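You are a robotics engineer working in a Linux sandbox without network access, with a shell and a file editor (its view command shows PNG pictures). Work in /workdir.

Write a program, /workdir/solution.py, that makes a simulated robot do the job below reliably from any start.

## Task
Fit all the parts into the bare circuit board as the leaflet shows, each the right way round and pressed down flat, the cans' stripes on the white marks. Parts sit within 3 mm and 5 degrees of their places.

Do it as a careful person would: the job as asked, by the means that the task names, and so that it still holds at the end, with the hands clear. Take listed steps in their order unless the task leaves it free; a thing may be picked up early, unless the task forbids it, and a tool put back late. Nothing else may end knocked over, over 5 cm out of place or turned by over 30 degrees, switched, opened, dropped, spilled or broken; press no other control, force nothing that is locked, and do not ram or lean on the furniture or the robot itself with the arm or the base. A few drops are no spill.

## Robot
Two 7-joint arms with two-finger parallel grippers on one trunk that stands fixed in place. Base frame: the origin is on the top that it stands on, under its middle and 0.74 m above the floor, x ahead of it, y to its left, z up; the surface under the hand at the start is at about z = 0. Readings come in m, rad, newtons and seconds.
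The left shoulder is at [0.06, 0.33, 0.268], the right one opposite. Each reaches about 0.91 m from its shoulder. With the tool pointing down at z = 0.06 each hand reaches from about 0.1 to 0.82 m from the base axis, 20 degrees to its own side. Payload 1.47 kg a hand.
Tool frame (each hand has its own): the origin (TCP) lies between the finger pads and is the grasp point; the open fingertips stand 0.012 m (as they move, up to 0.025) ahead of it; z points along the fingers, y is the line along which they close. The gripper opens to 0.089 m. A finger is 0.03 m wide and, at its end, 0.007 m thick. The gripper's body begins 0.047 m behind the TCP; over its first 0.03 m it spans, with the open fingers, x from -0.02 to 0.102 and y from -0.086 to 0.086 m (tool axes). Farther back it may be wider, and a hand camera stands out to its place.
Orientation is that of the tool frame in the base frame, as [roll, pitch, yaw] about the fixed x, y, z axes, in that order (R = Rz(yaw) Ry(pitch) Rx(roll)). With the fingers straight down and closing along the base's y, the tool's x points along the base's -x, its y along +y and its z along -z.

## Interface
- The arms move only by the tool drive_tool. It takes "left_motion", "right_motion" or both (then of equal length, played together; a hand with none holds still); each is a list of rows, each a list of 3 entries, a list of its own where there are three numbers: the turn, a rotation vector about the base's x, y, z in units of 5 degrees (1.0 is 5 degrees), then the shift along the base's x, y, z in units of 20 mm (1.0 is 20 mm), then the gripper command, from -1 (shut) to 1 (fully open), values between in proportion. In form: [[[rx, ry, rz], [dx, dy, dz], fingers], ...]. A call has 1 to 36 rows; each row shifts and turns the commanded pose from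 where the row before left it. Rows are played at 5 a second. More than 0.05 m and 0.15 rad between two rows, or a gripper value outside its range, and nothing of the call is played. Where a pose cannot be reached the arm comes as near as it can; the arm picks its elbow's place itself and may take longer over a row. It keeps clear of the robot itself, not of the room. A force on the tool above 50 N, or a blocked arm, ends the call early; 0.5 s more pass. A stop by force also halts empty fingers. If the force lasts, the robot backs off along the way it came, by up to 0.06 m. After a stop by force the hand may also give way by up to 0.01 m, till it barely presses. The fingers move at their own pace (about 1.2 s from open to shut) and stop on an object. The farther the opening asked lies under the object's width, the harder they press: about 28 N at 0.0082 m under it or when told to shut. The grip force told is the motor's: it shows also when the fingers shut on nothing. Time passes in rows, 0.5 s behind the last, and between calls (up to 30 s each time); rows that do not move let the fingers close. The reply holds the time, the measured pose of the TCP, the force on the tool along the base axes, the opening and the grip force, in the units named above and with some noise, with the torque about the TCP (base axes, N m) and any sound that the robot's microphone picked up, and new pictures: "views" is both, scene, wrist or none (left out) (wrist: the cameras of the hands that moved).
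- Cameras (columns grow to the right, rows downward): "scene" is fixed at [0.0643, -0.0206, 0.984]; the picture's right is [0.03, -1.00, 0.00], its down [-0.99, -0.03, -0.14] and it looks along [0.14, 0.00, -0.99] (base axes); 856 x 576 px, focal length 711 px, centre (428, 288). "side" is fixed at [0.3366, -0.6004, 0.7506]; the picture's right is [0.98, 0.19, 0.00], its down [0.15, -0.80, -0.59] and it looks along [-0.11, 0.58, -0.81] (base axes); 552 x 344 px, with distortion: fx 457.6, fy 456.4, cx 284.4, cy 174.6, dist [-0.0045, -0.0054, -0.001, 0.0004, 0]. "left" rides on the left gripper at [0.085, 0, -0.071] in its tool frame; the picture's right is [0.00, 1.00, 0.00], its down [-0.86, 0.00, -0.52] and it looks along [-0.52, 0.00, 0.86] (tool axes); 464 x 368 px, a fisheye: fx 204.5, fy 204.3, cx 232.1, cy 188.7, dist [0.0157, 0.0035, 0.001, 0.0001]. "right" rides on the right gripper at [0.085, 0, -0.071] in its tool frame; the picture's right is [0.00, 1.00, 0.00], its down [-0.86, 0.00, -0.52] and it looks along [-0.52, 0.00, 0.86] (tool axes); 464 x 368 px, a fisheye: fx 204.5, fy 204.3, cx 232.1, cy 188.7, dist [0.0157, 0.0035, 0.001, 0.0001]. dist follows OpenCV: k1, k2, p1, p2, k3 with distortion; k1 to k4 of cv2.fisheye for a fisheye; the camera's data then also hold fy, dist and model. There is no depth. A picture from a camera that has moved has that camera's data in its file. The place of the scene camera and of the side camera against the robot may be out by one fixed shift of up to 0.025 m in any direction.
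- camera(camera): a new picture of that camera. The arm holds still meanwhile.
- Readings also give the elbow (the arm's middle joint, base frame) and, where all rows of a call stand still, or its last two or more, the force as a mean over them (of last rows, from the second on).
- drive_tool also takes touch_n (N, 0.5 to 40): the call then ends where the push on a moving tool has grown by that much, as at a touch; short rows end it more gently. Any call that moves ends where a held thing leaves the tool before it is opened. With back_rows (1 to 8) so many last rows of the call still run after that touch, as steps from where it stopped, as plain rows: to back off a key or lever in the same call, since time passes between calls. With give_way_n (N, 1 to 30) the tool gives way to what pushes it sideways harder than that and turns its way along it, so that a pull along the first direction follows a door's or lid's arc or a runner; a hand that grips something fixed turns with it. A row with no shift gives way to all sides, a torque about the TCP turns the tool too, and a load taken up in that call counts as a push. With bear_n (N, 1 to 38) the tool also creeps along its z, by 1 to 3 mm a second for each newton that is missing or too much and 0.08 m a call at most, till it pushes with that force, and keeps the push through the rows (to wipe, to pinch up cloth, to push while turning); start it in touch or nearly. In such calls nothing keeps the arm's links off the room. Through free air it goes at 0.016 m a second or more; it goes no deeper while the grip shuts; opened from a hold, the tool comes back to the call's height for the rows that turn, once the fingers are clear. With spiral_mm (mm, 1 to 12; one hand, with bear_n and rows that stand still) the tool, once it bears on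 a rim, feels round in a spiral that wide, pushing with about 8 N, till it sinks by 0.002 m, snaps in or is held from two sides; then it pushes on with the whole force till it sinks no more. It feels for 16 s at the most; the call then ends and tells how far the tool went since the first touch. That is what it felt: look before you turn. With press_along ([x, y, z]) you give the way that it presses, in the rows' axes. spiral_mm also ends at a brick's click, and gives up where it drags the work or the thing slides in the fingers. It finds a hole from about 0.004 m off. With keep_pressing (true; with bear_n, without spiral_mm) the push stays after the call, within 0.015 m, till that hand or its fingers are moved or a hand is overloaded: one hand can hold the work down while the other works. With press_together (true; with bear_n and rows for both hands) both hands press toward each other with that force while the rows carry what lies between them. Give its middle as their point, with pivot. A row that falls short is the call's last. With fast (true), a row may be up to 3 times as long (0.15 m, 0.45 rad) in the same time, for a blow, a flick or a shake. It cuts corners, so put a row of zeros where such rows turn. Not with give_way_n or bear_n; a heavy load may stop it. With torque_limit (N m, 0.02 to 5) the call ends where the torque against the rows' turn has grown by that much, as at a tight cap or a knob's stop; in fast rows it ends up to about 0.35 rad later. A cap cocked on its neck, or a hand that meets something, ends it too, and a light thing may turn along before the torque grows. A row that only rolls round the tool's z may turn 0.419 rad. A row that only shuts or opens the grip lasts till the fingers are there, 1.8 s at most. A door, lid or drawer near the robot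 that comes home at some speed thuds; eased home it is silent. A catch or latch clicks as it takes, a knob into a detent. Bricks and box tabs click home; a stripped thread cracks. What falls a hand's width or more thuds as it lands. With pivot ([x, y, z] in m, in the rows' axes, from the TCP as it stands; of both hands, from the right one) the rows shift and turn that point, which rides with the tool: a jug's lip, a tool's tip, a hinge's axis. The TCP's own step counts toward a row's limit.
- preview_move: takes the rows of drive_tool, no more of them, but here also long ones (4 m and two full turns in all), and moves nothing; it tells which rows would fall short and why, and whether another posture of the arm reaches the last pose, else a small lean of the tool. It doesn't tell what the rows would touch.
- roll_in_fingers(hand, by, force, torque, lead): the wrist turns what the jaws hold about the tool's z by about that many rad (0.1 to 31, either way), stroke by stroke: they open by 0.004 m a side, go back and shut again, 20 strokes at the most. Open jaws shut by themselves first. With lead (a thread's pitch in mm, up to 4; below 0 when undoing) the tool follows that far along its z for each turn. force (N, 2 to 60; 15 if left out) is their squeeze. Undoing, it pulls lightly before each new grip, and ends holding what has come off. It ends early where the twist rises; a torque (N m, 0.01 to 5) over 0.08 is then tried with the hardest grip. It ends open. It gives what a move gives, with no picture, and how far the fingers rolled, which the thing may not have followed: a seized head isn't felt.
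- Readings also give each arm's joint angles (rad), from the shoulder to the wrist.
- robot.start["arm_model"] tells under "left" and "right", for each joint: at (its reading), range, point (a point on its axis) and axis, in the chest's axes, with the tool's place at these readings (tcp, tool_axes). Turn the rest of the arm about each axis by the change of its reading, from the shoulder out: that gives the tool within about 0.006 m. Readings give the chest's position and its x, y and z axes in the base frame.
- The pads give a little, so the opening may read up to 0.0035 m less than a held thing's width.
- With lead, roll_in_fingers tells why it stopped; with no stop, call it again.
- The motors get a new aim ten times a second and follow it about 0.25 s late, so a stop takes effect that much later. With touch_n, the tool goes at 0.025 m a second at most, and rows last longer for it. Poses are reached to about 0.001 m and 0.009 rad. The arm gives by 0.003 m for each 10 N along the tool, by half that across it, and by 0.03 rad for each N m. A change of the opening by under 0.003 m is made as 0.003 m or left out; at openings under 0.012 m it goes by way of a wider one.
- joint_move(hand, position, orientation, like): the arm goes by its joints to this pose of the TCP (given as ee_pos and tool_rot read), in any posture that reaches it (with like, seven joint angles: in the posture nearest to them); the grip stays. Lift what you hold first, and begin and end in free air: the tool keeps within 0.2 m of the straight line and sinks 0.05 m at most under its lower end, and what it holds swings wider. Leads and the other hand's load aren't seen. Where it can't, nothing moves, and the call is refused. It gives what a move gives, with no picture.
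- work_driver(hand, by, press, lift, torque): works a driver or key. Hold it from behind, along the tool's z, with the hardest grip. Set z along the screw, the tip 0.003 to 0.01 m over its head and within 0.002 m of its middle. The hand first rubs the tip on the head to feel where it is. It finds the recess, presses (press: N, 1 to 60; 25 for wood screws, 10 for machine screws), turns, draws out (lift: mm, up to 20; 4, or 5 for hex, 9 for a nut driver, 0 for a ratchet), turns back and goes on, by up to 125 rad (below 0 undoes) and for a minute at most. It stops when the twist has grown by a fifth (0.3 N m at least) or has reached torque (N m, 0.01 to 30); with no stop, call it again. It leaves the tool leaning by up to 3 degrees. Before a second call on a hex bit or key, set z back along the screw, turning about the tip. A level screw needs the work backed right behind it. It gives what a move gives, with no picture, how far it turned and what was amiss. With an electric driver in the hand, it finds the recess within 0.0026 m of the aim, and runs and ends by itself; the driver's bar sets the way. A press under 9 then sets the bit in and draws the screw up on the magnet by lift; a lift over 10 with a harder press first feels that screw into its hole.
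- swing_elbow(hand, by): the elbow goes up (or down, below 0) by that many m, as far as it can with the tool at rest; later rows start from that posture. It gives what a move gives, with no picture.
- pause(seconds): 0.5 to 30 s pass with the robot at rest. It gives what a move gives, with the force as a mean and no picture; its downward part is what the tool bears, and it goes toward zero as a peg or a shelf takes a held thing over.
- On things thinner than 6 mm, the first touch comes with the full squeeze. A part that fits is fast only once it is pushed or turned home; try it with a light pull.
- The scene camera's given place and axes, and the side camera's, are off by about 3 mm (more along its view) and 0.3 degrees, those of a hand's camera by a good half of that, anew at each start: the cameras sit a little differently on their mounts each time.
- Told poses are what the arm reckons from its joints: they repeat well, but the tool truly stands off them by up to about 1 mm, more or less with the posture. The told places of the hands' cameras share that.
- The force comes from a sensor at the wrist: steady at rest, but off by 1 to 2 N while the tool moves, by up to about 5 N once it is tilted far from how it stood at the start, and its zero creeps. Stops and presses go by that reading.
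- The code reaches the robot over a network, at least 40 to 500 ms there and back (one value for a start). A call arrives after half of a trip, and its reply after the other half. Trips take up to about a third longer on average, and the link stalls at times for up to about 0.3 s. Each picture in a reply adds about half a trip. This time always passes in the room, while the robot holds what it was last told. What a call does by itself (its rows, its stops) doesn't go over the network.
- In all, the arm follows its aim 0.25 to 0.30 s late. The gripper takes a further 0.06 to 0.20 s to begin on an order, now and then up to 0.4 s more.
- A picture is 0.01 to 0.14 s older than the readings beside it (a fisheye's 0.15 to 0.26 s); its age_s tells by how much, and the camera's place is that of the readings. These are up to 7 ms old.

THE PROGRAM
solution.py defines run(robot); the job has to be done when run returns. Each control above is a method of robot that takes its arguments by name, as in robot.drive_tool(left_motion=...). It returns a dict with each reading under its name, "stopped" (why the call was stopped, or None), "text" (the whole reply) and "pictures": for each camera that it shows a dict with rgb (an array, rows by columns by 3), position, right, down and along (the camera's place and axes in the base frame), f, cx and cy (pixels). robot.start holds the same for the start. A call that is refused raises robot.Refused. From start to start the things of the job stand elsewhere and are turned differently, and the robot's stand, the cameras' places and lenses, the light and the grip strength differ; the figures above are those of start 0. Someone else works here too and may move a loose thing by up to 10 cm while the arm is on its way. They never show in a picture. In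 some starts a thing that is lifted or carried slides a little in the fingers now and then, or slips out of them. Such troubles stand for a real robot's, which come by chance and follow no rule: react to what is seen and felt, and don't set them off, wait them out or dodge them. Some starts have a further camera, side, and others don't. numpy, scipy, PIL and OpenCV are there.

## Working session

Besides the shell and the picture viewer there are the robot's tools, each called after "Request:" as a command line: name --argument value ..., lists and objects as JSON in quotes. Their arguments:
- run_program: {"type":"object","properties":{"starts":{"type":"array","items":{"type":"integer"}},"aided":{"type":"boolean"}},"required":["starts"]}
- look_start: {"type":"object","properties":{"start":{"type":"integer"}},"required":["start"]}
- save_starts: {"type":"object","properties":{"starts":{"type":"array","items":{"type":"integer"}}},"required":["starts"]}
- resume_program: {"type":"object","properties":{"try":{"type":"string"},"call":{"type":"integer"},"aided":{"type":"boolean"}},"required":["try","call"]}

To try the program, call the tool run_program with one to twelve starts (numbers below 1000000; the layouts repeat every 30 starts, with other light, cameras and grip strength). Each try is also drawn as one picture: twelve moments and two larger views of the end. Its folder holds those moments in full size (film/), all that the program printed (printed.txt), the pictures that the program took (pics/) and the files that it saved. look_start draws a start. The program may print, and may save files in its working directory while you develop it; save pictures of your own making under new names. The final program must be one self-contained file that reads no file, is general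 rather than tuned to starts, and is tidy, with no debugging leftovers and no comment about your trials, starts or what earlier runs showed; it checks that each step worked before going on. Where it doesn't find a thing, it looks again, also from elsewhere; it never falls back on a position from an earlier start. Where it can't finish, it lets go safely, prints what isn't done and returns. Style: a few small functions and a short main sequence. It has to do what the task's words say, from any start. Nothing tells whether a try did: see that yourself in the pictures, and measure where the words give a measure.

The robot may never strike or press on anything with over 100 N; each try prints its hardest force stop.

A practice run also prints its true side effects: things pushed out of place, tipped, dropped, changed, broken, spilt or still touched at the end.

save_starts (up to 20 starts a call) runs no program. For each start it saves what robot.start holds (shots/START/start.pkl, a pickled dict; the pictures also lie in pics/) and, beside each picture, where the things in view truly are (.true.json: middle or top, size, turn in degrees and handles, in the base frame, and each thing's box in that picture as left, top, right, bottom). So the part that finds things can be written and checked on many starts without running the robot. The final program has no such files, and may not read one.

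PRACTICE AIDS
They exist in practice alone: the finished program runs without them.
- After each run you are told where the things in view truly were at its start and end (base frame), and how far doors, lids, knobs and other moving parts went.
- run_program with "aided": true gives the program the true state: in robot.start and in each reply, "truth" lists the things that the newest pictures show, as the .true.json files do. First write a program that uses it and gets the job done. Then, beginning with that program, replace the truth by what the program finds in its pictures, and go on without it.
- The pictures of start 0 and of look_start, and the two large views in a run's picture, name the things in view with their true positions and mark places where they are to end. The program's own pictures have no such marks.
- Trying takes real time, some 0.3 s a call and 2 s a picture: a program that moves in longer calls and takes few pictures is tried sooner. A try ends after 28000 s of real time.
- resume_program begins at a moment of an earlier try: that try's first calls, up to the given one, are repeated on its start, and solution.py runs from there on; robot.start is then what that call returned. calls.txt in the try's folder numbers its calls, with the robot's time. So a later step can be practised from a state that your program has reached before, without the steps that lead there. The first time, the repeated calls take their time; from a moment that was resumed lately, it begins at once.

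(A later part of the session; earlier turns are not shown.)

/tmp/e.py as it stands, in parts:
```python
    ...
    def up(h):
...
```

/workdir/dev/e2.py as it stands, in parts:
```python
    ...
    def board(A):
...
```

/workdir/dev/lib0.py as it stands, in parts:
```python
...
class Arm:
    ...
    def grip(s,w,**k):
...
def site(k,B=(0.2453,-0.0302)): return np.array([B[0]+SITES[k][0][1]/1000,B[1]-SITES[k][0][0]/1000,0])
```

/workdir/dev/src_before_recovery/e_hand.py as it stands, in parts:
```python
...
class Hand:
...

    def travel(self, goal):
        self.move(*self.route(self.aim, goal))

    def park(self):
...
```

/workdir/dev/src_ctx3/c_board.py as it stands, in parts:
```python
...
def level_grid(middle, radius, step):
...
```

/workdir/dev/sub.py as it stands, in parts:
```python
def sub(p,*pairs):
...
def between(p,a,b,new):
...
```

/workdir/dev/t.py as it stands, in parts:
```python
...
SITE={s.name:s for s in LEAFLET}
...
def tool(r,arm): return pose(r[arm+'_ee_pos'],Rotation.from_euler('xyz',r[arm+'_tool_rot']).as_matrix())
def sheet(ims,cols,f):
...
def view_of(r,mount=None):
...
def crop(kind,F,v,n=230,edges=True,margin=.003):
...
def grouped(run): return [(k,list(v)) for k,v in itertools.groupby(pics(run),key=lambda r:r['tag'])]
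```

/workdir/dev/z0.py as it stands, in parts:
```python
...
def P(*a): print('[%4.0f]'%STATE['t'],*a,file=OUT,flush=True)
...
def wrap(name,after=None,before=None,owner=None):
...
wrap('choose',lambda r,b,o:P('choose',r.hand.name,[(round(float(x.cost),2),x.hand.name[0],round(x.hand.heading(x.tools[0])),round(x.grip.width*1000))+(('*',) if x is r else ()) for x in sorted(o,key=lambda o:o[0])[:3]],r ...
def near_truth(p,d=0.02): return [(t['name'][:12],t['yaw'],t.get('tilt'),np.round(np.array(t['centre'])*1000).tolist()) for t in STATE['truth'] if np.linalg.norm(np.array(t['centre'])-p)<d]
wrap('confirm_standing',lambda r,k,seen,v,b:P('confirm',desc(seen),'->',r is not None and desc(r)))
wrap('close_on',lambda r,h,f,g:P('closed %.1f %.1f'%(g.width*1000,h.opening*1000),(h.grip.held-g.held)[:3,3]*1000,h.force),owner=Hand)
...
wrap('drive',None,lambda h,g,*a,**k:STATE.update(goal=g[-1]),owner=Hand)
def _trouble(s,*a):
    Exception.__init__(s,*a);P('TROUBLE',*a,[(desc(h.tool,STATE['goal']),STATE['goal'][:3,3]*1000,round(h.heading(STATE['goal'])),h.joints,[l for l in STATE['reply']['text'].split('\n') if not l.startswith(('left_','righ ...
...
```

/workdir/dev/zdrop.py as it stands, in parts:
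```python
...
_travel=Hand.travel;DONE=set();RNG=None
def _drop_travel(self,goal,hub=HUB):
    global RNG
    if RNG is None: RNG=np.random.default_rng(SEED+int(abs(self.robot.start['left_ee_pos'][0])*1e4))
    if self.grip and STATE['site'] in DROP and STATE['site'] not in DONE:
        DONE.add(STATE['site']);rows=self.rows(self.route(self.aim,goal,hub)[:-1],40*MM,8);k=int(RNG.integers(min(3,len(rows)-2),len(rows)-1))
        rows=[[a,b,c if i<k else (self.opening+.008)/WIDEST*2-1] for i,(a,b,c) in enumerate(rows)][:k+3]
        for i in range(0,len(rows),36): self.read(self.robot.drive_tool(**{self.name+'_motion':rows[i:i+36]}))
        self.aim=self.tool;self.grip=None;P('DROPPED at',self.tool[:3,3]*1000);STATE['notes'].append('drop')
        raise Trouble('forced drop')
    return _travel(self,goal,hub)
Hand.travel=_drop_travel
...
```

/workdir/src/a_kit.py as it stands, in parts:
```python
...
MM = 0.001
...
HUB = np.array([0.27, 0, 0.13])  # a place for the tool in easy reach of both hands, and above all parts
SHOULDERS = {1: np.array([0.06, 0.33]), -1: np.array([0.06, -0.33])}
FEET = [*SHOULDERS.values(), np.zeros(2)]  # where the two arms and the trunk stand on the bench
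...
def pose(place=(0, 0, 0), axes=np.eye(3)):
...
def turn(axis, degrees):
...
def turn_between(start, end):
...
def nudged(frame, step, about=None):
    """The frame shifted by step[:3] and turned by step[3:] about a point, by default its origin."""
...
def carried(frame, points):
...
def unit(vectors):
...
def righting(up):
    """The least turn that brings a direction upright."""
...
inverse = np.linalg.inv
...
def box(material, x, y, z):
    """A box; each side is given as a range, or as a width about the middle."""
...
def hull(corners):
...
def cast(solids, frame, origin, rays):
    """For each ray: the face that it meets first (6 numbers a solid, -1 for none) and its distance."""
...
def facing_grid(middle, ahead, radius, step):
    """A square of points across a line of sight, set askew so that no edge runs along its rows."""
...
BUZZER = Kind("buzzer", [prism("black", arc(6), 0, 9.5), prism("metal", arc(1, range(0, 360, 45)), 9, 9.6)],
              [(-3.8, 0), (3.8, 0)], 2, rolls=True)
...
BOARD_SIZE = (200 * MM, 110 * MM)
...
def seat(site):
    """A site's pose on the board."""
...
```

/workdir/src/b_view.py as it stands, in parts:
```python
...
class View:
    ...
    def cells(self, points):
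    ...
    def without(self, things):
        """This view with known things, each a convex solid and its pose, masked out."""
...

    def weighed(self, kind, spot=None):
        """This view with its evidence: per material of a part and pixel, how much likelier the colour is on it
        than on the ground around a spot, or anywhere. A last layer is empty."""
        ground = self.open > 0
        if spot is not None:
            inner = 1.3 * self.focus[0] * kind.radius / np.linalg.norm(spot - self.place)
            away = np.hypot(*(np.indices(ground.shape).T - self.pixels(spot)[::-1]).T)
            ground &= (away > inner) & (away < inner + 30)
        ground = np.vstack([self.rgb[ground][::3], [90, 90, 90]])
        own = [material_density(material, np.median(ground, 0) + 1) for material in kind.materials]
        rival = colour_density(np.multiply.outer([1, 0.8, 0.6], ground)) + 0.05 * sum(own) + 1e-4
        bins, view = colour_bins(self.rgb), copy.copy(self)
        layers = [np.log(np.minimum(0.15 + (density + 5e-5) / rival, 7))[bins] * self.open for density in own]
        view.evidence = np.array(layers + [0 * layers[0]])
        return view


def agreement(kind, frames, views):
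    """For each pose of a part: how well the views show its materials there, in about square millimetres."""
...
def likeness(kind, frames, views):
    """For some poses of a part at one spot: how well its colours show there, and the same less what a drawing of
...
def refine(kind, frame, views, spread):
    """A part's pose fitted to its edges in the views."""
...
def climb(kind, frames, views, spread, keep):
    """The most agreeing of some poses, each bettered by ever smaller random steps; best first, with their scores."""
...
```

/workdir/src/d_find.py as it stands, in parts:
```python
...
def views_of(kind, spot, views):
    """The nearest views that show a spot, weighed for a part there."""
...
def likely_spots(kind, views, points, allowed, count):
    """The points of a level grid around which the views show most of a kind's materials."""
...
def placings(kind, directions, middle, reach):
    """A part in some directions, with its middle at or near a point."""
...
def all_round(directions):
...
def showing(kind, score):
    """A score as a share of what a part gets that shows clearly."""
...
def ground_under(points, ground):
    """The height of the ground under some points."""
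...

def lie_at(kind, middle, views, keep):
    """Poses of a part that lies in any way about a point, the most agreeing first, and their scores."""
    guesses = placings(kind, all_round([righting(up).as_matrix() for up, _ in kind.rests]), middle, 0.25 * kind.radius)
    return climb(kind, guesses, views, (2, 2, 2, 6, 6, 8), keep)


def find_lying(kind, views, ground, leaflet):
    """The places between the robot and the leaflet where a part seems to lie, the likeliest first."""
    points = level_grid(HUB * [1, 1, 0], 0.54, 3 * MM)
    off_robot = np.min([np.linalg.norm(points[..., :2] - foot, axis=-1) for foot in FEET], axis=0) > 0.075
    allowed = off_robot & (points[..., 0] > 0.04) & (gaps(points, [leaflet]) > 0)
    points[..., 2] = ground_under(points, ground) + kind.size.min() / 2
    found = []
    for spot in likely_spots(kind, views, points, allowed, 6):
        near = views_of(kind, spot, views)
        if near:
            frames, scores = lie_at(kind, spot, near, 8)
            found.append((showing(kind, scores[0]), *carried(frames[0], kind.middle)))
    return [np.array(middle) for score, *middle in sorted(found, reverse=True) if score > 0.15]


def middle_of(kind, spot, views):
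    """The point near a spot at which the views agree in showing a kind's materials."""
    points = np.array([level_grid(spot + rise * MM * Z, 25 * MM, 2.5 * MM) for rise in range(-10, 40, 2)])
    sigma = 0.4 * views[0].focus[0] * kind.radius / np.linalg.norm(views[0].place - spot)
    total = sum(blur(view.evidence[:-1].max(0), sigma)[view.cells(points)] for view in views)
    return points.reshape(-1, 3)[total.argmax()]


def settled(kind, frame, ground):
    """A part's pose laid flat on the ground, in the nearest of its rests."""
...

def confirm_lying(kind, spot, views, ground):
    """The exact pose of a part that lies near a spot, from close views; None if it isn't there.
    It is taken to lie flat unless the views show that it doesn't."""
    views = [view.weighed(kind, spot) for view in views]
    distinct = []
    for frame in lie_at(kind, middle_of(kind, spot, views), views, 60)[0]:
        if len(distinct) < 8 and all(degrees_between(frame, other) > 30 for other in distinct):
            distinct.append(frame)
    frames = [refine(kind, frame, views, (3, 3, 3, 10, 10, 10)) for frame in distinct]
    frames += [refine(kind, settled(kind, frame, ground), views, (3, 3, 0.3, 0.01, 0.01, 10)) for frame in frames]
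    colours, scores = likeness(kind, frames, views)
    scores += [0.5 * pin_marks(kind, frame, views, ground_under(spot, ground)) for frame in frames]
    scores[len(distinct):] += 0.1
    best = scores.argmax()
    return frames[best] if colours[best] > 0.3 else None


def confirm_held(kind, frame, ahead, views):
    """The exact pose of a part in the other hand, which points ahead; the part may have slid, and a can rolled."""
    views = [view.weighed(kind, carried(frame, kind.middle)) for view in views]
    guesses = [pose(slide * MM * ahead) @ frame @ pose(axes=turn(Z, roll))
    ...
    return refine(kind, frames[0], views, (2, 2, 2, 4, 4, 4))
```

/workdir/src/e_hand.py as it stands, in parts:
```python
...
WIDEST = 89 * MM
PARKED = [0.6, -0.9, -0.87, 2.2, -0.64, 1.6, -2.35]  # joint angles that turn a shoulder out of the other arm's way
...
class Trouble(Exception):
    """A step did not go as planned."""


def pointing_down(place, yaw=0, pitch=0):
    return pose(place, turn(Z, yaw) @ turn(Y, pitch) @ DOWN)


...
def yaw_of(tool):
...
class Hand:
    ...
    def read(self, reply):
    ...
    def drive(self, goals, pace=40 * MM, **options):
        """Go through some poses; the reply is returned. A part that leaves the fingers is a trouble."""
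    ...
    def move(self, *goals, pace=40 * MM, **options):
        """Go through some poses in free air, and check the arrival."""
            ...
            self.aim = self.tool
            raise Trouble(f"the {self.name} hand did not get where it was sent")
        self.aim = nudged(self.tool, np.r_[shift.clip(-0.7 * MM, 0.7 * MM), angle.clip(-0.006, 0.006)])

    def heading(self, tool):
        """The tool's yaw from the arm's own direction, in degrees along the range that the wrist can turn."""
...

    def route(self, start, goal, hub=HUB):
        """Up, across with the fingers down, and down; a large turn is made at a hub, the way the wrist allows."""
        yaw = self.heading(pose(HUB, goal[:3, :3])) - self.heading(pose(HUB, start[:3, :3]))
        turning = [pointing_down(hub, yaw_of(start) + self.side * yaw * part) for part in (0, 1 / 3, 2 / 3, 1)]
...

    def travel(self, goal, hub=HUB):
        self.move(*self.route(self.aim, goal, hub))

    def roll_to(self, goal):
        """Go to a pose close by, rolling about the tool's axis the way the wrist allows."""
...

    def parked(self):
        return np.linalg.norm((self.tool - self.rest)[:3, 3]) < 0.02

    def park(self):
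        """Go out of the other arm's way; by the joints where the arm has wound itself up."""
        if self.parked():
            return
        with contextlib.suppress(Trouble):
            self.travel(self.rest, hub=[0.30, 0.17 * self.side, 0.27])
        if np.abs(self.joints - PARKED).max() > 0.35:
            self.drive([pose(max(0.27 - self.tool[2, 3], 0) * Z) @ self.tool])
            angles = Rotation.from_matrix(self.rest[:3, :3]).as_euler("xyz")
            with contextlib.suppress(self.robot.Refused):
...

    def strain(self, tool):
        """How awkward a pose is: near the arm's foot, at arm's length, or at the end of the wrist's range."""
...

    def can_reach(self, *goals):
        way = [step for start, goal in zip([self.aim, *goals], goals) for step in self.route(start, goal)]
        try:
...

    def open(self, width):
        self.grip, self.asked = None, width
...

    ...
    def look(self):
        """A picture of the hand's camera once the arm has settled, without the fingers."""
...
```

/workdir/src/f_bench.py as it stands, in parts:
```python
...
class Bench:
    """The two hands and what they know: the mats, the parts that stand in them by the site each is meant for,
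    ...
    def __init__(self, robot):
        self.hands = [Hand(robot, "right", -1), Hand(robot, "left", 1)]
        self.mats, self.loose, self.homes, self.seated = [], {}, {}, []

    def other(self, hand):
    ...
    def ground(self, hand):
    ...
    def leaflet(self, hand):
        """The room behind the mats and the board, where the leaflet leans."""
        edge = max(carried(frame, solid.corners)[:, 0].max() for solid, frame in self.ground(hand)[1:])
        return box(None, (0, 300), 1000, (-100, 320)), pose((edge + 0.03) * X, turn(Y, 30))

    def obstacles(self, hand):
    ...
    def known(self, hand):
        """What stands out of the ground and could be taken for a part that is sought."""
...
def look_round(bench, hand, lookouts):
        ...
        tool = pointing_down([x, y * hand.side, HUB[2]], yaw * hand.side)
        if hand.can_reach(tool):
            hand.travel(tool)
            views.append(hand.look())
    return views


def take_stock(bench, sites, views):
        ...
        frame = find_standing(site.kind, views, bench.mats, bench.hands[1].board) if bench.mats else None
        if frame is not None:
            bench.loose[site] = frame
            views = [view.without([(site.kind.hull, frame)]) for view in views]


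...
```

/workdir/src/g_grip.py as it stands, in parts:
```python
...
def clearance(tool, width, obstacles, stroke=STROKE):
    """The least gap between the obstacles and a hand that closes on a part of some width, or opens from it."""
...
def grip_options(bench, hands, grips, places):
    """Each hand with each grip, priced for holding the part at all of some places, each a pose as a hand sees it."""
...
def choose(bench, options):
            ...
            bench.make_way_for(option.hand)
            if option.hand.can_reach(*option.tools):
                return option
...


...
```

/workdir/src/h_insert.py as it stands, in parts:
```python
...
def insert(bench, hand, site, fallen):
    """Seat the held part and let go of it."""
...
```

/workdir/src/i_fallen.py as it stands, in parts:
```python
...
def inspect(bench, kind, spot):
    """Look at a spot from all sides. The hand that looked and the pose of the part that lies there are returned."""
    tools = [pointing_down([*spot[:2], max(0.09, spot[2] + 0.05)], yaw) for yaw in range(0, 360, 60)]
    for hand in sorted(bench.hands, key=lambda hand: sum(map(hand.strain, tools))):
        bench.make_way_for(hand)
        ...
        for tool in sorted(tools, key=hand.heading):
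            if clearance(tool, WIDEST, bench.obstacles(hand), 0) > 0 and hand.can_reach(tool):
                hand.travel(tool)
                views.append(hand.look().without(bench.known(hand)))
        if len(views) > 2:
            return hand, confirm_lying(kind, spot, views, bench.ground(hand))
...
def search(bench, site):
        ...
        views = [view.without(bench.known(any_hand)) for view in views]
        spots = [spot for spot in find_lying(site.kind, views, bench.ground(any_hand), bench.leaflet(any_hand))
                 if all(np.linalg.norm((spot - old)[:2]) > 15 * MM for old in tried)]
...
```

```bash
cd /workdir
cat > dev/fk.py <<'EOF'
exec(open('/workdir/dev/t.py').read())
S=pickle.load(open('/workdir/shots/6/start.pkl','rb'));A=S['arm_model']['left']
def fk(q):
    T=np.eye(4);el=None
    for i in range(7):
        T=T@nudged(np.eye(4),np.r_[0,0,0,np.array(A['axis'][i])*(q[i]-A['at'][i])],np.array(A['point'][i]))
        if i==2: el=carried(T,A['point'][3])+.268*Z
    return pose(.268*Z)@T@pose(A['tcp'],np.array(A['tool_axes']).T),el
def ik(G,like):
    lo,hi=np.array(A['range']).T
    f=lambda q:np.r_[(fk(q)[0]-G)[:3,3]*100,turn_between(fk(q)[0],G)*30,(q-like)*.05]
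    return least_squares(f,np.clip(like,lo+.01,hi-.01),bounds=(lo,hi)).x
if __name__=='__main__':
    print(fk([3.054,-.9,-1.6,2.1,-1,1.2,-2.3]))
    def heading(t):
        o=t[:2,3]-SHOULDERS[1];return (yaw_of(t)-np.degrees(np.arctan2(o[1],o[0]))+15)%360-15
    for stuck in ([3.054,-.9,-1.6,2.1,-1,1.2,-2.3],[3.054,-1,-1.6,2,-1.1,1.3,1.8]):
      F=fk(stuck)[0];F[2,3]=.24;q0=ik(F,np.array(stuck))
      for x,y in((.2,-.17),(.3,-.23),(.2,-.35)):
        G=pose([x,y,.24],F[:3,:3]);az=np.degrees(np.arctan2(y-.33,x-.06))
        for like in ([np.radians(-11-az),0,0,2.3,0,1,np.radians(heading(G)-175)],[2.2,.6,-1,2,.6,.9,np.radians(heading(G)-190)]):
            q1=ik(G,np.array(like));P=np.array([fk(q0+(q1-q0)*t)[0] for t in np.linspace(0,1,30)])
            print((x,y),q1,'x',P[:,0,3].min().round(2),P[:,0,3].max().round(2),'z',P[:,2,3].min().round(2),P[:,2,3].max().round(2),'tilt',np.degrees(np.arccos(-P[:,2,2].clip(-1,1))).max().round())
EOF
python3 dev/fk.py
```

```text
(array([[-0.49,  0.87,  0.01,  0.22],
       [ 0.87,  0.49, -0.03, -0.12],
       [-0.03, -0.01, -1.  ,  0.13],
       [ 0.  ,  0.  ,  0.  ,  1.  ]]), array([0.29, 0.3 , 0.45]))
(0.2, -0.17) [ 1.2   0.13  0.1   1.86 -0.01  1.12 -2.9 ] x 0.2 0.24 z 0.24 0.41 tilt 19.0
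(0.2, -0.17) [ 2.2   0.22 -0.98  1.85  0.2   1.13 -3.05] x 0.19 0.23 z 0.24 0.32 tilt 6.0
(0.3, -0.23) [ 1.1   0.45  0.08  1.42 -0.03  1.24 -3.02] x 0.22 0.3 z 0.24 0.45 tilt 24.0
(0.3, -0.23) [ 1.19  0.45 -0.04  1.42  0.03  1.24 -3.05] x 0.22 0.3 z 0.24 0.45 tilt 22.0
(0.2, -0.35) [ 1.36  0.96  0.03  0.57 -0.03  1.58 -2.83] x 0.15 0.28 z 0.24 0.54 tilt 33.0
(0.2, -0.35) [ 1.56  1.04 -0.73  0.53  0.62  1.65 -2.99] x 0.19 0.29 z 0.24 0.52 tilt 22.0
(0.2, -0.17) [ 1.22  0.12  0.1   1.87 -0.05  1.11  1.28] x 0.2 0.29 z 0.24 0.43 tilt 22.0
(0.2, -0.17) [ 2.39  0.3  -1.2   1.86  0.28  1.14  1.05] x 0.2 0.27 z 0.24 0.32 tilt 4.0
(0.3, -0.23) [ 1.12  0.44  0.08  1.43 -0.06  1.22  1.15] x 0.26 0.31 z 0.24 0.48 tilt 28.0
(0.3, -0.23) [ 1.87  0.64 -0.99  1.41  0.53  1.32  0.81] x 0.27 0.3 z 0.24 0.4 tilt 10.0
(0.2, -0.35) [ 1.37  0.94  0.02  0.61 -0.05  1.55  1.33] x 0.15 0.32 z 0.24 0.57 tilt 36.0
(0.2, -0.35) [ 1.6   1.03 -0.76  0.57  0.61  1.63  1.16] x 0.19 0.33 z 0.24 0.54 tilt 24.0
```

```bash
cd /workdir && cat > /tmp/ed.py <<'EOF'
import sys;sys.path.insert(0,'/workdir/dev')
from sub import *
sub('e_hand.py',
('''    """A step did not go as planned."""
''','''    """A step did not go as planned."""


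class Astray(Trouble):
    """A hand did not get where it was sent."""
'''),
('''raise Trouble(f"the {self.name} hand did not get''','''raise Astray(f"the {self.name} hand did not get'''))
between('e_hand.py','    def heading(self','    def route(','''    def bearing(self, tool):
        out = tool[:2, 3] - SHOULDERS[self.side]
        return np.degrees(np.arctan2(out[1], out[0]))

    def heading(self, tool):
        """The tool's yaw from the arm's own direction, in degrees along the range that the wrist can turn."""
        return (self.side * (yaw_of(tool) - self.bearing(tool)) + 15) % 360 - 15

''')
between('e_hand.py','    def travel(self','    def roll_to(','''    def swing_to(self, tool, joints):
        """Rise, and go by the joints to a high pose, in the posture nearest to some angles."""
        self.drive([pose(max(0.24 - self.tool[2, 3], 0) * Z) @ self.tool])
        angles = Rotation.from_matrix(tool[:3, :3]).as_euler("xyz").tolist()
        self.read(self.robot.joint_move(hand=self.name, position=tool[:3, 3].tolist(), orientation=angles, like=joints))
        self.aim = self.tool

    def travel(self, goal, hub=HUB):
        """Go to a far pose; where a joint comes to its end on the way, start anew with the elbow up."""
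        try:
            self.move(*self.route(self.aim, goal, hub))
        except Astray:
            if np.abs(self.joints[::2]).max() < 3:
                raise
            elbow_up = [-11 - self.side * self.bearing(goal), 0, 0, 130, 0, 60, self.heading(goal) - 175]
            self.swing_to(pointing_down([*goal[:2, 3], 0.24], yaw_of(goal)), np.radians(elbow_up).tolist())
            self.move(*self.route(self.aim, goal, hub))

''')
between('e_hand.py','    def parked(self','    def strain(','''    def park(self):
        """Go out of the other arm's way."""
        if np.linalg.norm((self.tool - self.rest)[:3, 3]) > 0.02:
            with contextlib.suppress(Astray):
                self.move(*self.route(self.aim, self.rest, [0.30, 0.17 * self.side, 0.27]))
            if np.abs(self.joints - PARKED).max() > 0.35:
                self.swing_to(self.rest, PARKED)

''')
between('e_hand.py','    def can_reach(self','    def open(','''    def can_reach(self, goal):
        try:
            rows = self.rows(self.route(self.aim, goal), 1, 179)
            text = self.robot.preview_move(**{self.name + "_motion": rows})["text"]
        except self.robot.Refused:
            return False
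        return "every row is in reach" in text or ("joint 1" in text and "another posture" in text)

''')
sub('e_hand.py',('def travel(self, goal, hub=HUB):','def travel(self, goal):'),
('''        try:
            self.move(*self.route(self.aim, goal, hub))''','''        try:
            self.move(*self.route(self.aim, goal))'''),
('''tolist())
            self.move(*self.route(self.aim, goal, hub))''','''tolist())
            self.move(*self.route(self.aim, goal))'''),
('def route(self, start, goal, hub=HUB):','def route(self, goal, hub=HUB):'),
('''        yaw = self.heading(pose(HUB, goal[:3, :3])) - self''','''        start = self.aim
        yaw = self.heading(pose(HUB, goal[:3, :3])) - self'''))
s=open('/workdir/src/e_hand.py').read().replace('self.route(self.aim, ','self.route(');open('/workdir/src/e_hand.py','w').write(s)
sub('g_grip.py',('option.hand.can_reach(*option.tools)','all(map(option.hand.can_reach, option.tools))'))
sub('/workdir/dev/zdrop.py',('def _drop_travel(self,goal,hub=HUB):','def _drop_travel(self,goal):'),('self.route(self.aim,goal,hub)','self.route(goal)'),('_travel(self,goal,hub)','_travel(self,goal)'))
sub('/workdir/dev/z0.py',("def _trouble(s,*a):","wrap('swing_to',lambda r,h,t,j:j is not PARKED and (P('swung',h.name,h.joints),STATE.get('notes',[]).append('swing')),owner=Hand)\ndef _trouble(s,*a):"))
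EOF
python3 /tmp/ed.py; cat >> dev/t.py <<'EOF'
class FakeRobot:
    def __init__(s): s.start=pickle.load(open('/workdir/shots/6/start.pkl','rb'))
def bench_of(r):
    b=Bench(FakeRobot())
    for h in b.hands: h.board=r['board']
    b.mats=[(box(None,*(s/MM),(-14,0)),f) for s,f in r['mats']];b.loose={SITE[k]:f for k,f in r['loose'].items()};b.seated=[SITE[k] for k in r['seated']]
    return b
TRUTH_NAME=dict(K='relay',B='buzzer',J='terminal',F='fuse',U='card',Q='sink',L='inductor',T2='small trans',T1='large',C1='black can',C2='black can',C3='black can',C4='brown',C5='film',C6='film')
def truth_of(r,name):
    key=TRUTH_NAME.get(name) or TRUTH_NAME[name[0]]
    c=[t for t in r['truth'] or [] if key in t['name']]
    return min(c,key=lambda t:np.linalg.norm(t['centre'][:2]-r['tool'][:2,3])) if c else None
EOF
cat > dev/v28.py <<'EOF'
exec(open('/workdir/dev/t.py').read())
runs=sys.argv[1].split(',');only=sys.argv[2:]
ims=[];OUT={}
for run in runs:
  for gi,((name,caller),rs) in enumerate(grouped(run)):
    if caller!='inspect' or len(rs)<3 or (only and name not in only): continue
    b=bench_of(rs[0]);h=b.hands[0];kind=SITE[name].kind;spot=np.r_[np.mean([r['tool'][:2,3] for r in rs],0),0];spot[2]=ground_under(spot,b.ground(h))+kind.size.min()/2
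    views=[view_of(r).without(b.known(h)) for r in rs];t=time.time();F=confirm_lying(kind,spot,views,b.ground(h));T=truth_of(rs[-1],name)
    print(run,gi,name,T and (T['centre'],T['yaw'],T['tilt']),'%.0fs'%(time.time()-t),F is not None and (carried(F,kind.middle)*1000,F[:3,2],F[:3,0]))
    if F is not None:
        OUT[run,gi]=F;ims+=[crop(kind,F,v,150,margin=.007) for v in views[::2][:3]];ims+=[ims[-1]*0]*(-len(ims)%3)
sheet(ims,9,'v/a.png')
old=pickle.load(open('dev/lying.pkl','rb')) if os.path.exists('dev/lying.pkl') else {};old.update(OUT);pickle.dump(old,open('dev/lying.pkl','wb'))
EOF
python3 dev/v28.py 028_start4,028_start5,028_start6,028_start8 | sed 's/array//g'
```

```text
028_start4 6 K1 ([0.205, -0.116, 0.031], -94.0, 0) 9s (([ 205.27, -116.17,   34.19]), ([-0.,  0.,  1.]), ([ 0.06,  1.  , -0.  ]))
028_start4 13 C1 ([0.266, 0.113, 0.008], -180.0, 90) 11s (([266.28, 111.5 ,   8.53]), ([ 0.04, -0.99, -0.1 ]), ([-0.09,  0.1 , -0.99]))
028_start4 16 Q1 ([0.241, 0.022, 0.03], 74.0, 90) 34s (([243.03,  20.54,  28.5 ]), ([ 0.93, -0.32, -0.18]), ([0.33, 0.94, 0.  ]))
028_start5 6 BZ ([0.286, 0.12, 0.006], 37.0, 90) 6s (([283.91, 123.12,   5.96]), ([-0.63,  0.78,  0.  ]), ([0.77, 0.62, 0.13]))
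028_start5 9 J1 ([0.198, 0.287, 0.02], -92.0, 0) 12s False
028_start5 19 T1 None 25s (([363.54,  14.19,  27.5 ]), ([-0.,  0.,  1.]), ([ 0.18,  0.98, -0.  ]))
028_start6 10 C6 ([0.197, -0.171, 0.013], -58.0, 90) 10s (([ 196.4 , -167.42,   13.36]), ([ 0.06,  1.  , -0.  ]), ([0., 0., 1.]))
028_start6 13 C2 ([0.285, 0.115, 0.012], -90.0, 53) 14s (([285.13, 117.2 ,  13.82]), ([-0.01,  0.79,  0.61]), ([ 0.  , -0.61,  0.79]))
028_start6 18 L1 ([0.234, -0.09, 0.028], 100.0, 91) 30s (([233.43, -87.72,  28.01]), ([-0.18,  0.98, -0.02]), ([ 0.  , -0.02, -1.  ]))
028_start8 6 BZ ([0.216, 0.111, 0.006], -5.0, 90) 7s (([216.79, 114.05,   5.61]), ([ 0.08,  1.  , -0.  ]), ([-0.79,  0.06, -0.61]))
028_start8 9 T2 ([0.273, 0.12, 0.008], 95.0, 95) 10s (([269.81, 119.98,   6.22]), ([-0.99, -0.1 , -0.06]), ([-0.1 ,  0.99,  0.  ]))
028_start8 12 F2 ([0.245, 0.119, 0.002], -90.0, 87) 8s (([242.35, 119.  ,   6.17]), ([-0.99,  0.06,  0.11]), ([-0.1 , -0.89, -0.44]))
028_start8 15 Q2 ([0.309, -0.218, 0.042], 173.0, 90) 70s (([ 309.09, -220.56,   41.9 ]), ([-0., -1.,  0.]), ([ 0., -0., -1.]))
028_start8 20 T1 None 37s (([199.4 ,   3.1 ,  37.36]), ([-0.97,  0.24, -0.05]), ([-0.24, -0.97,  0.  ]))
```

View /workdir/v/a.png

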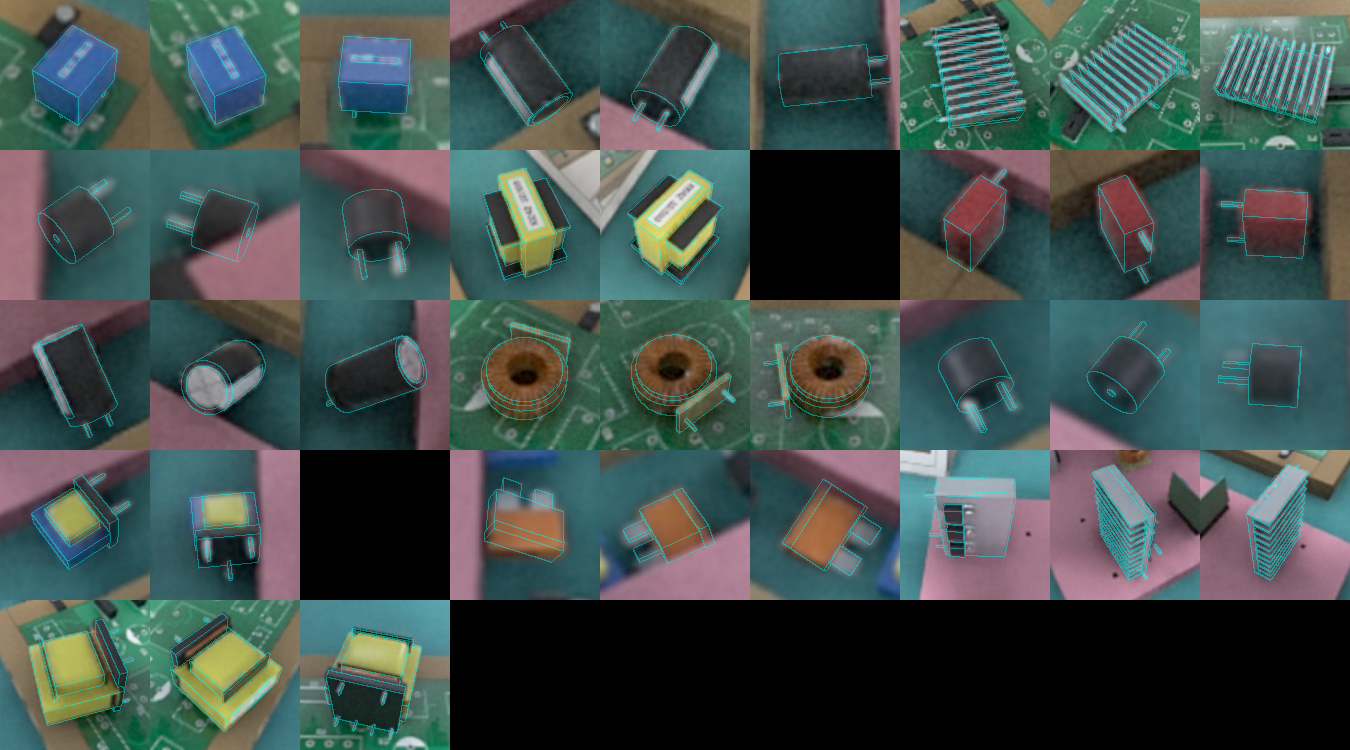

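```bash
cd /workdir && cat > /tmp/ed.py <<'EOF'
import sys;sys.path.insert(0,'/workdir/dev')
from sub import *
sub('b_view.py',
('''    def weighed(self''','''    def past(self, ground, spot):
        """This view with the ground masked out where an edge of it stands between the camera and a spot."""
        view = self.without([])
        points = facing_grid(spot, unit(spot - self.place), 45 * MM, 0.3 * MM)[0].reshape(-1, 3)
        for solid, frame in ground:
            spot_out, eye_out = carried(inverse(frame), [spot, self.place]) @ solid.normals.T - solid.offsets
            if eye_out[spot_out.argmax()] < 0:
                view.open[self.cells(points[cast([solid], frame, self.place, points - self.place)[0] >= 0])] = 0
        return view

    def weighed(self'''))
sub('d_find.py',
('''    views = [view.weighed(kind, spot) for view in views]
    distinct = []''','''    views = [view.past(ground, spot).weighed(kind, spot) for view in views]
    distinct = []'''))
EOF
python3 /tmp/ed.py; (python3 dev/v28.py 028_start4,028_start5,028_start6,028_start8 BZ C1 C2 C6 T2 F2 | sed 's/array//g') 
cat > dev/p28.py <<'EOF'
exec(open('/workdir/dev/t.py').read())
LY=pickle.load(open('dev/lying.pkl','rb'));G={}
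for (run,gi),F in LY.items():
    if run not in G: G[run]=grouped(run)
    (name,_),rs=G[run][gi];site=SITE[name];kind=site.kind;b=bench_of(rs[0]);b.loose={s:f for s,f in b.loose.items() if f[2,2]>.999 and abs(f[2,3]-.0145)<.002}
    places=[lambda h:F,lambda h:h.board@seat(site)];t=time.time();out=[]
    for nm,gr,pl in(('top',top_grips,places),('side',side_grips,places[:1]),('any',any_grips,places[:1])):
        o=sorted(grip_options(b,b.hands,gr(kind,F),pl),key=lambda o:o.cost)
        out.append('%s %s'%(nm,o and '%.2f %s h%d w%d gap%.1f'%(o[0].cost,o[0].hand.name[0],o[0].hand.heading(o[0].tools[0]),o[0].grip.width*1000,1000*clearance(o[0].tools[0],o[0].grip.width,b.obstacles(b.hands[0])))))
    print(run[-6:],name,(carried(F,kind.middle)*1000).round(),F[:3,2].round(1),' | '.join(out),'%.0fs'%(time.time()-t))
EOF
python3 dev/p28.py
```

```text
028_start4 13 C1 ([0.266, 0.113, 0.008], -180.0, 90) 12s (([266.35, 110.08,   8.42]), ([ 0.02, -1.  , -0.04]), ([-0.08,  0.03, -1.  ]))
028_start5 6 BZ ([0.286, 0.12, 0.006], 37.0, 90) 7s (([284.54, 124.35,   6.23]), ([ 0.08,  0.04, -1.  ]), ([-0.24,  0.97,  0.02]))
028_start6 10 C6 ([0.197, -0.171, 0.013], -58.0, 90) 10s (([ 196.38, -167.25,   13.21]), ([ 0.06,  1.  , -0.  ]), ([-0., -0., -1.]))
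028_start6 13 C2 ([0.285, 0.115, 0.012], -90.0, 53) 13s (([285.15, 117.36,  13.68]), ([-0.01,  0.79,  0.61]), ([ 0.01, -0.61,  0.79]))
028_start8 6 BZ ([0.216, 0.111, 0.006], -5.0, 90) 7s (([216.78, 114.05,   5.61]), ([ 0.08,  1.  , -0.  ]), ([ 0.99, -0.08,  0.13]))
028_start8 9 T2 ([0.273, 0.12, 0.008], 95.0, 95) 9s (([269.81, 119.99,   6.22]), ([-0.99, -0.1 , -0.06]), ([-0.1 ,  0.99,  0.  ]))
028_start8 12 F2 ([0.245, 0.119, 0.002], -90.0, 87) 6s (([241.53, 119.08,   2.35]), ([-1.  ,  0.01,  0.05]), ([ 0.01,  1.  , -0.  ]))
start4 K1 [ 205. -116.   34.] [-0.  0.  1.] top 0.06 r h58 w19 gap3.1 | side [] | any 1.01 r h59 w19 gap2.5 15s
start4 C1 [266. 110.   8.] [ 0. -1. -0.] top [] | side 3.87 r h154 w16 gap-6.3 | any 1.01 r h153 w16 gap2.5 15s
start4 Q1 [243.  21.  29.] [ 0.9 -0.3 -0.2] top [] | side 0.71 r h83 w56 gap1.5 | any 1.36 r h81 w56 gap-0.2 9s
start5 BZ [285. 124.   6.] [ 0.1  0.  -1. ] top [] | side [] | any 1.32 r h138 w12 gap0.5 17s
start5 T1 [364.  14.  27.] [-0.  0.  1.] top 0.01 r h58 w42 gap11.2 | side [] | any 1.01 r h58 w42 gap8.4 12s
start6 C6 [ 196. -167.   13.] [ 0.1  1.  -0. ] top [] | side 0.76 l h161 w9 gap0.5 | any 1.06 l h161 w9 gap0.4 12s
start6 C2 [285. 117.  14.] [-0.   0.8  0.6] top 8.25 r h153 w16 gap-14.5 | side 5.73 l h137 w16 gap-9.5 | any 1.15 r h152 w16 gap3.6 17s
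start6 L1 [233. -88.  28.] [-0.2  1.  -0. ] top [] | side 0.31 r h312 w35 gap1.9 | any 1.01 r h314 w35 gap2.3 6s
start8 BZ [217. 114.   6.] [ 0.1  1.  -0. ] top [] | side 5.05 l h141 w11 gap-8.5 | any 1.01 r h164 w11 gap1.4 15s
start8 T2 [270. 120.   6.] [-1.  -0.1 -0.1] top [] | side 4.23 r h237 w19 gap-7.0 | any 1.60 r h148 w24 gap1.6 15s
start8 F2 [242. 119.   2.] [-1.  0.  0.] top [] | side 3.93 r h246 w19 gap-6.4 | any 1.66 r h157 w18 gap0.4 15s
start8 Q2 [ 309. -221.   42.] [-0. -1.  0.] top [] | side 0.31 r h116 w16 gap24.6 | any 1.01 r h113 w16 gap24.6 13s
start8 T1 [199.   3.  37.] [-1.   0.2 -0. ] top [] | side 0.31 r h258 w42 gap6.4 | any 1.01 r h261 w42 gap7.3 8s
```

View /workdir/v/a.png

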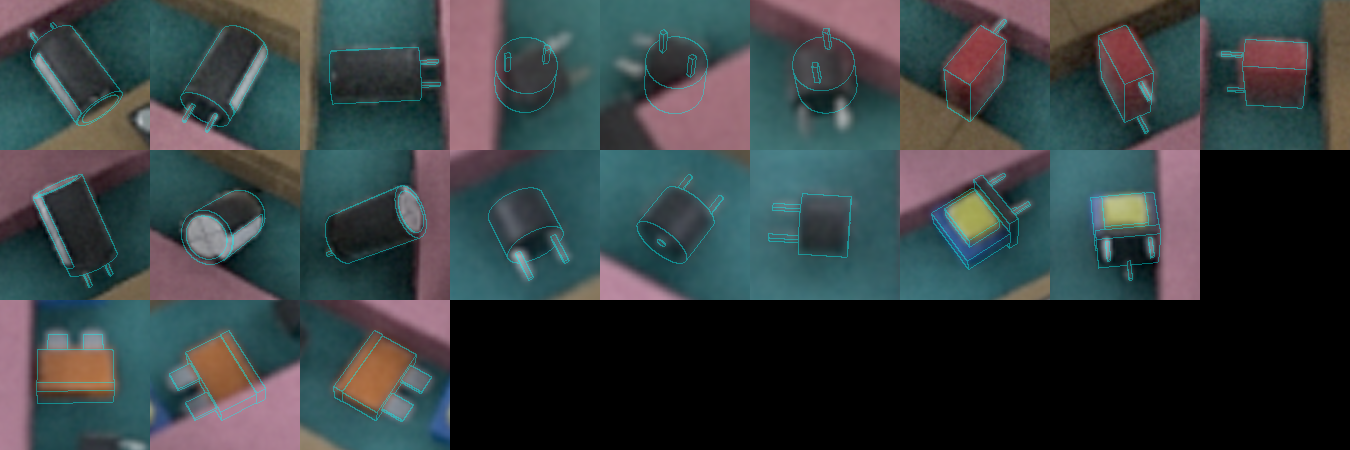

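```bash
cd /workdir && cat > /tmp/ed.py <<'EOF'
import sys;sys.path.insert(0,'/workdir/dev')
from sub import *
between('d_find.py','def lie_at(','def middle_of','''def lie_at(kind, middle, views, keep):
    """Poses of a part that lies in any way about a point, the most agreeing first, and their scores."""
    guesses = placings(kind, all_round([righting(up).as_matrix() for up, _ in kind.rests]), middle, 0.25 * kind.radius)
    best = agreement(kind, guesses, views).reshape(-1, 9).argmax(1)
    return climb(kind, guesses[best + 9 * np.arange(len(best))], views, (2, 2, 2, 6, 6, 8), keep)


def find_lying(kind, views, ground, board):
    """The places in front of the robot where a part seems to lie, the likeliest first."""
    points = level_grid(HUB * [1, 1, 0], 0.54, 3 * MM)
    off_robot = np.min([np.linalg.norm(points[..., :2] - foot, axis=-1) for foot in FEET], axis=0) > 0.075
    in_reach = off_robot & (np.abs(points[..., 0] - HUB[0]) < 0.22)
    on_board = (np.abs(carried(inverse(board), points)[..., :2]) < np.array(BOARD_SIZE) / 2).all(-1)
    points[..., 2] = ground_under(points, ground) + kind.size.min() / 2
    found = []
    for zone in (on_board, in_reach & ~on_board):
        for spot in likely_spots(kind, views, points, zone, 4):
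            near = views_of(kind, spot, views)
            if near:
                frames, scores = lie_at(kind, spot, near, 8)
                found.append((showing(kind, scores[0]), *carried(frames[0], kind.middle)))
    return [np.array(middle) for score, *middle in sorted(found, reverse=True) if score > 0.15]


''')
between('d_find.py','def confirm_lying(','def confirm_held','''def confirm_lying(kind, spot, views, ground):
    """The exact pose of a part that lies near a spot, from close views; None if it isn't there.
    It is taken to lie flat unless the views show that it doesn't. Only its pins tell how a buzzer has rolled."""
    views = [view.past(ground, spot).weighed(kind, spot) for view in views]
    rolls = [pose(axes=turn(Z, angle)) for angle in range(0, 180, 6 if kind is BUZZER else 180)]
    pins = functools.partial(pin_marks, kind, views=views, floor=ground_under(spot, ground))
    telling, distinct = np.s_[:3, 2:3] if kind is BUZZER else np.s_[:3, :3], []
    for frame in lie_at(kind, middle_of(kind, spot, views), views, 200 if kind is BUZZER else 60)[0]:
        if len(distinct) < 10 and all((frame * other)[telling].sum(0).min() < 0.87 for other in distinct):
            distinct.append(frame)
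    frames = [refine(kind, frame, views, (3, 3, 3, 10, 10, 10)) for frame in distinct]
    frames += [refine(kind, settled(kind, frame, ground), views, (3, 3, 0.3, 0.01, 0.01, 10)) for frame in frames]
    frames = [max((frame @ roll for roll in rolls), key=pins) for frame in frames]
    colours, scores = likeness(kind, frames, views)
    scores += [0.5 * pins(frame) + 0.1 * (number >= len(distinct)) for number, frame in enumerate(frames)]
    best = scores.argmax()
    return frames[best] if colours[best] > 0.3 else None


''')
sub('f_bench.py',
('''        self.mats, self.loose, self.homes, self.seated = [], {}, {}, []
''','''        self.mats, self.loose, self.homes, self.seated, self.clear_to = [], {}, {}, [], 0
'''),
('''        """The room behind the mats and the board, where the leaflet leans."""''','''        """The room where the leaflet leans: behind the mats, the board and every place where a part has lain."""'''),
('''pose((edge + 0.03) * X, turn(Y, 30))''','''pose(max(edge + 0.03, self.clear_to) * X, turn(Y, 30))'''))
sub('i_fallen.py',
('''    tools = [pointing_down([*spot[:2], max(0.09, spot[2] + 0.05)], yaw) for yaw in range(0, 360, 60)]
''','''    tools, obstacles = [], bench.obstacles(bench.hands[0])
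    for yaw in range(0, 360, 60):
        places = [[spot[0] - back, spot[1], max(0.09, spot[2] + 0.05)] for back in (0, 0.03, 0.06, 0.09)]
        tools += [tool for tool in (pointing_down(place, yaw) for place in places)
                  if clearance(tool, WIDEST, obstacles, 0) > 0][:1]
'''),
('''            if clearance(tool, WIDEST, bench.obstacles(hand), 0) > 0 and hand.can_reach(tool):
                hand.travel(tool)
                views.append(hand.look().without(bench.known(hand)))
''','''            if hand.can_reach(tool):
                with contextlib.suppress(Astray):
                    hand.travel(tool)
                views.append(hand.look().without(bench.known(hand)))
'''),
('''bench.leaflet(any_hand))''','''any_hand.board)'''),
('''            if frame is not None:
                return hand, frame
''','''            if frame is not None:
                bench.clear_to = max(bench.clear_to, carried(frame, site.kind.hull.corners)[:, 0].max() + 5 * MM)
                return hand, frame
'''))
sub('f_bench.py',('''            hand.travel(tool)
            views.append(hand.look())
    return views''','''            with contextlib.suppress(Astray):
                hand.travel(tool)
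            views.append(hand.look())
    return views'''))
EOF
python3 /tmp/ed.py
cat > dev/s28.py <<'EOF'
exec(open('/workdir/dev/t.py').read())
for run in sys.argv[1].split(','):
  for gi,((name,caller),rs) in enumerate(grouped(run)):
    if caller!='look_round' or name not in SITE or (sys.argv[2:] and name not in sys.argv[2:]): continue
    b=bench_of(rs[0]);h=b.hands[0];kind=SITE[name].kind
    for part in ([rs[:3],rs[3:]] if len(rs)>6 else [rs]):
        t=time.time();S=find_lying(kind,[view_of(r).without(b.known(h)) for r in part],b.ground(h),h.board);T=truth_of(part[0],name)
        print(run,gi,name,len(part),T and T['centre'],[(s*1000).round().tolist() for s in S],'%.0fs'%(time.time()-t),flush=True)
EOF
(python3 dev/s28.py 028_start5,028_start6,027_start1 J1 U1 C4 C1 F1 > /tmp/s.txt 2>&1 &) ; python3 dev/v28.py 028_start4,028_start5,028_start6,028_start8 BZ C1 Q1 K1 C6 T2 F2 | sed 's/array//g'; sleep 20; cat /tmp/s.txt
```

```text
028_start4 6 K1 ([0.205, -0.116, 0.031], -94.0, 0) 15s (([ 205.27, -116.17,   34.19]), ([-0.,  0.,  1.]), ([ 0.06,  1.  , -0.  ]))
028_start4 13 C1 ([0.266, 0.113, 0.008], -180.0, 90) 27s (([266.36, 110.09,   8.41]), ([ 0.02, -1.  , -0.04]), ([-0.08,  0.04, -1.  ]))
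028_start4 16 Q1 ([0.241, 0.022, 0.03], 74.0, 90) 154s (([243.15,  20.74,  28.47]), ([ 0.93, -0.31, -0.18]), ([0.32, 0.95, 0.  ]))
028_start5 6 BZ ([0.286, 0.12, 0.006], 37.0, 90) 14s (([283.97, 123.31,   5.88]), ([-0.6,  0.8,  0. ]), ([0.79, 0.6 , 0.13]))
028_start6 10 C6 ([0.197, -0.171, 0.013], -58.0, 90) 12s (([ 196.43, -167.23,   13.25]), ([ 0.06,  1.  , -0.  ]), ([-0., -0., -1.]))
028_start8 6 BZ ([0.216, 0.111, 0.006], -5.0, 90) 17s (([216.78, 114.05,   5.61]), ([ 0.08,  1.  , -0.  ]), ([ 1.  , -0.08,  0.03]))
028_start8 9 T2 ([0.273, 0.12, 0.008], 95.0, 95) 12s (([269.81, 119.98,   6.21]), ([-0.99, -0.1 , -0.06]), ([-0.1 ,  0.99,  0.  ]))
028_start8 12 F2 ([0.245, 0.119, 0.002], -90.0, 87) 9s (([241.53, 119.08,   2.35]), ([-1.  ,  0.01,  0.05]), ([-0.01, -1.  ,  0.  ]))
028_start5 8 J1 2 [0.198, 0.287, 0.02] [[237.0, 54.0, 23.0]] 3s
028_start5 10 J1 3 [0.198, 0.287, 0.02] [] 2s
028_start5 10 J1 15 [0.198, 0.287, 0.02] [] 5s
028_start5 12 F1 3 [0.313, 0.203, 0.016] [[317.0, 205.0, 14.0]] 1s
028_start5 14 U1 3 [0.229, -0.167, 0.012] [[226.0, -170.0, 6.0], [281.0, -107.0, 24.0], [225.0, 49.0, 17.0]] 2s
028_start5 16 C4 3 [0.399, -0.125, 0.013] [[400.0, -130.0, 10.0], [79.0, 261.0, 18.0]] 4s
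028_start5 16 C4 18 [0.399, -0.125, 0.013] [[401.0, -128.0, 10.0]] 8s
028_start6 7 J1 3 [0.205, 0.267, 0.022] [] 3s
028_start6 7 J1 17 [0.205, 0.267, 0.022] [] 6s
028_start6 15 U1 3 [0.205, -0.195, 0.016] [[205.0, -198.0, 14.0], [285.0, -105.0, 20.0], [286.0, -7.0, 20.0]] 2s
027_start1 17 C1 3 [0.273, 0.169, 0.022] [[433.0, -19.0, 8.0]] 4s
027_start1 19 C1 3 [0.273, 0.169, 0.022] [] 3s
027_start1 19 C1 18 [0.273, 0.169, 0.022] [[273.0, 166.0, 19.0]] 7s
027_start1 21 C1 3 [0.273, 0.169, 0.022] [] 2s
027_start1 21 C1 60 [0.273, 0.169, 0.022] [] 10s
```

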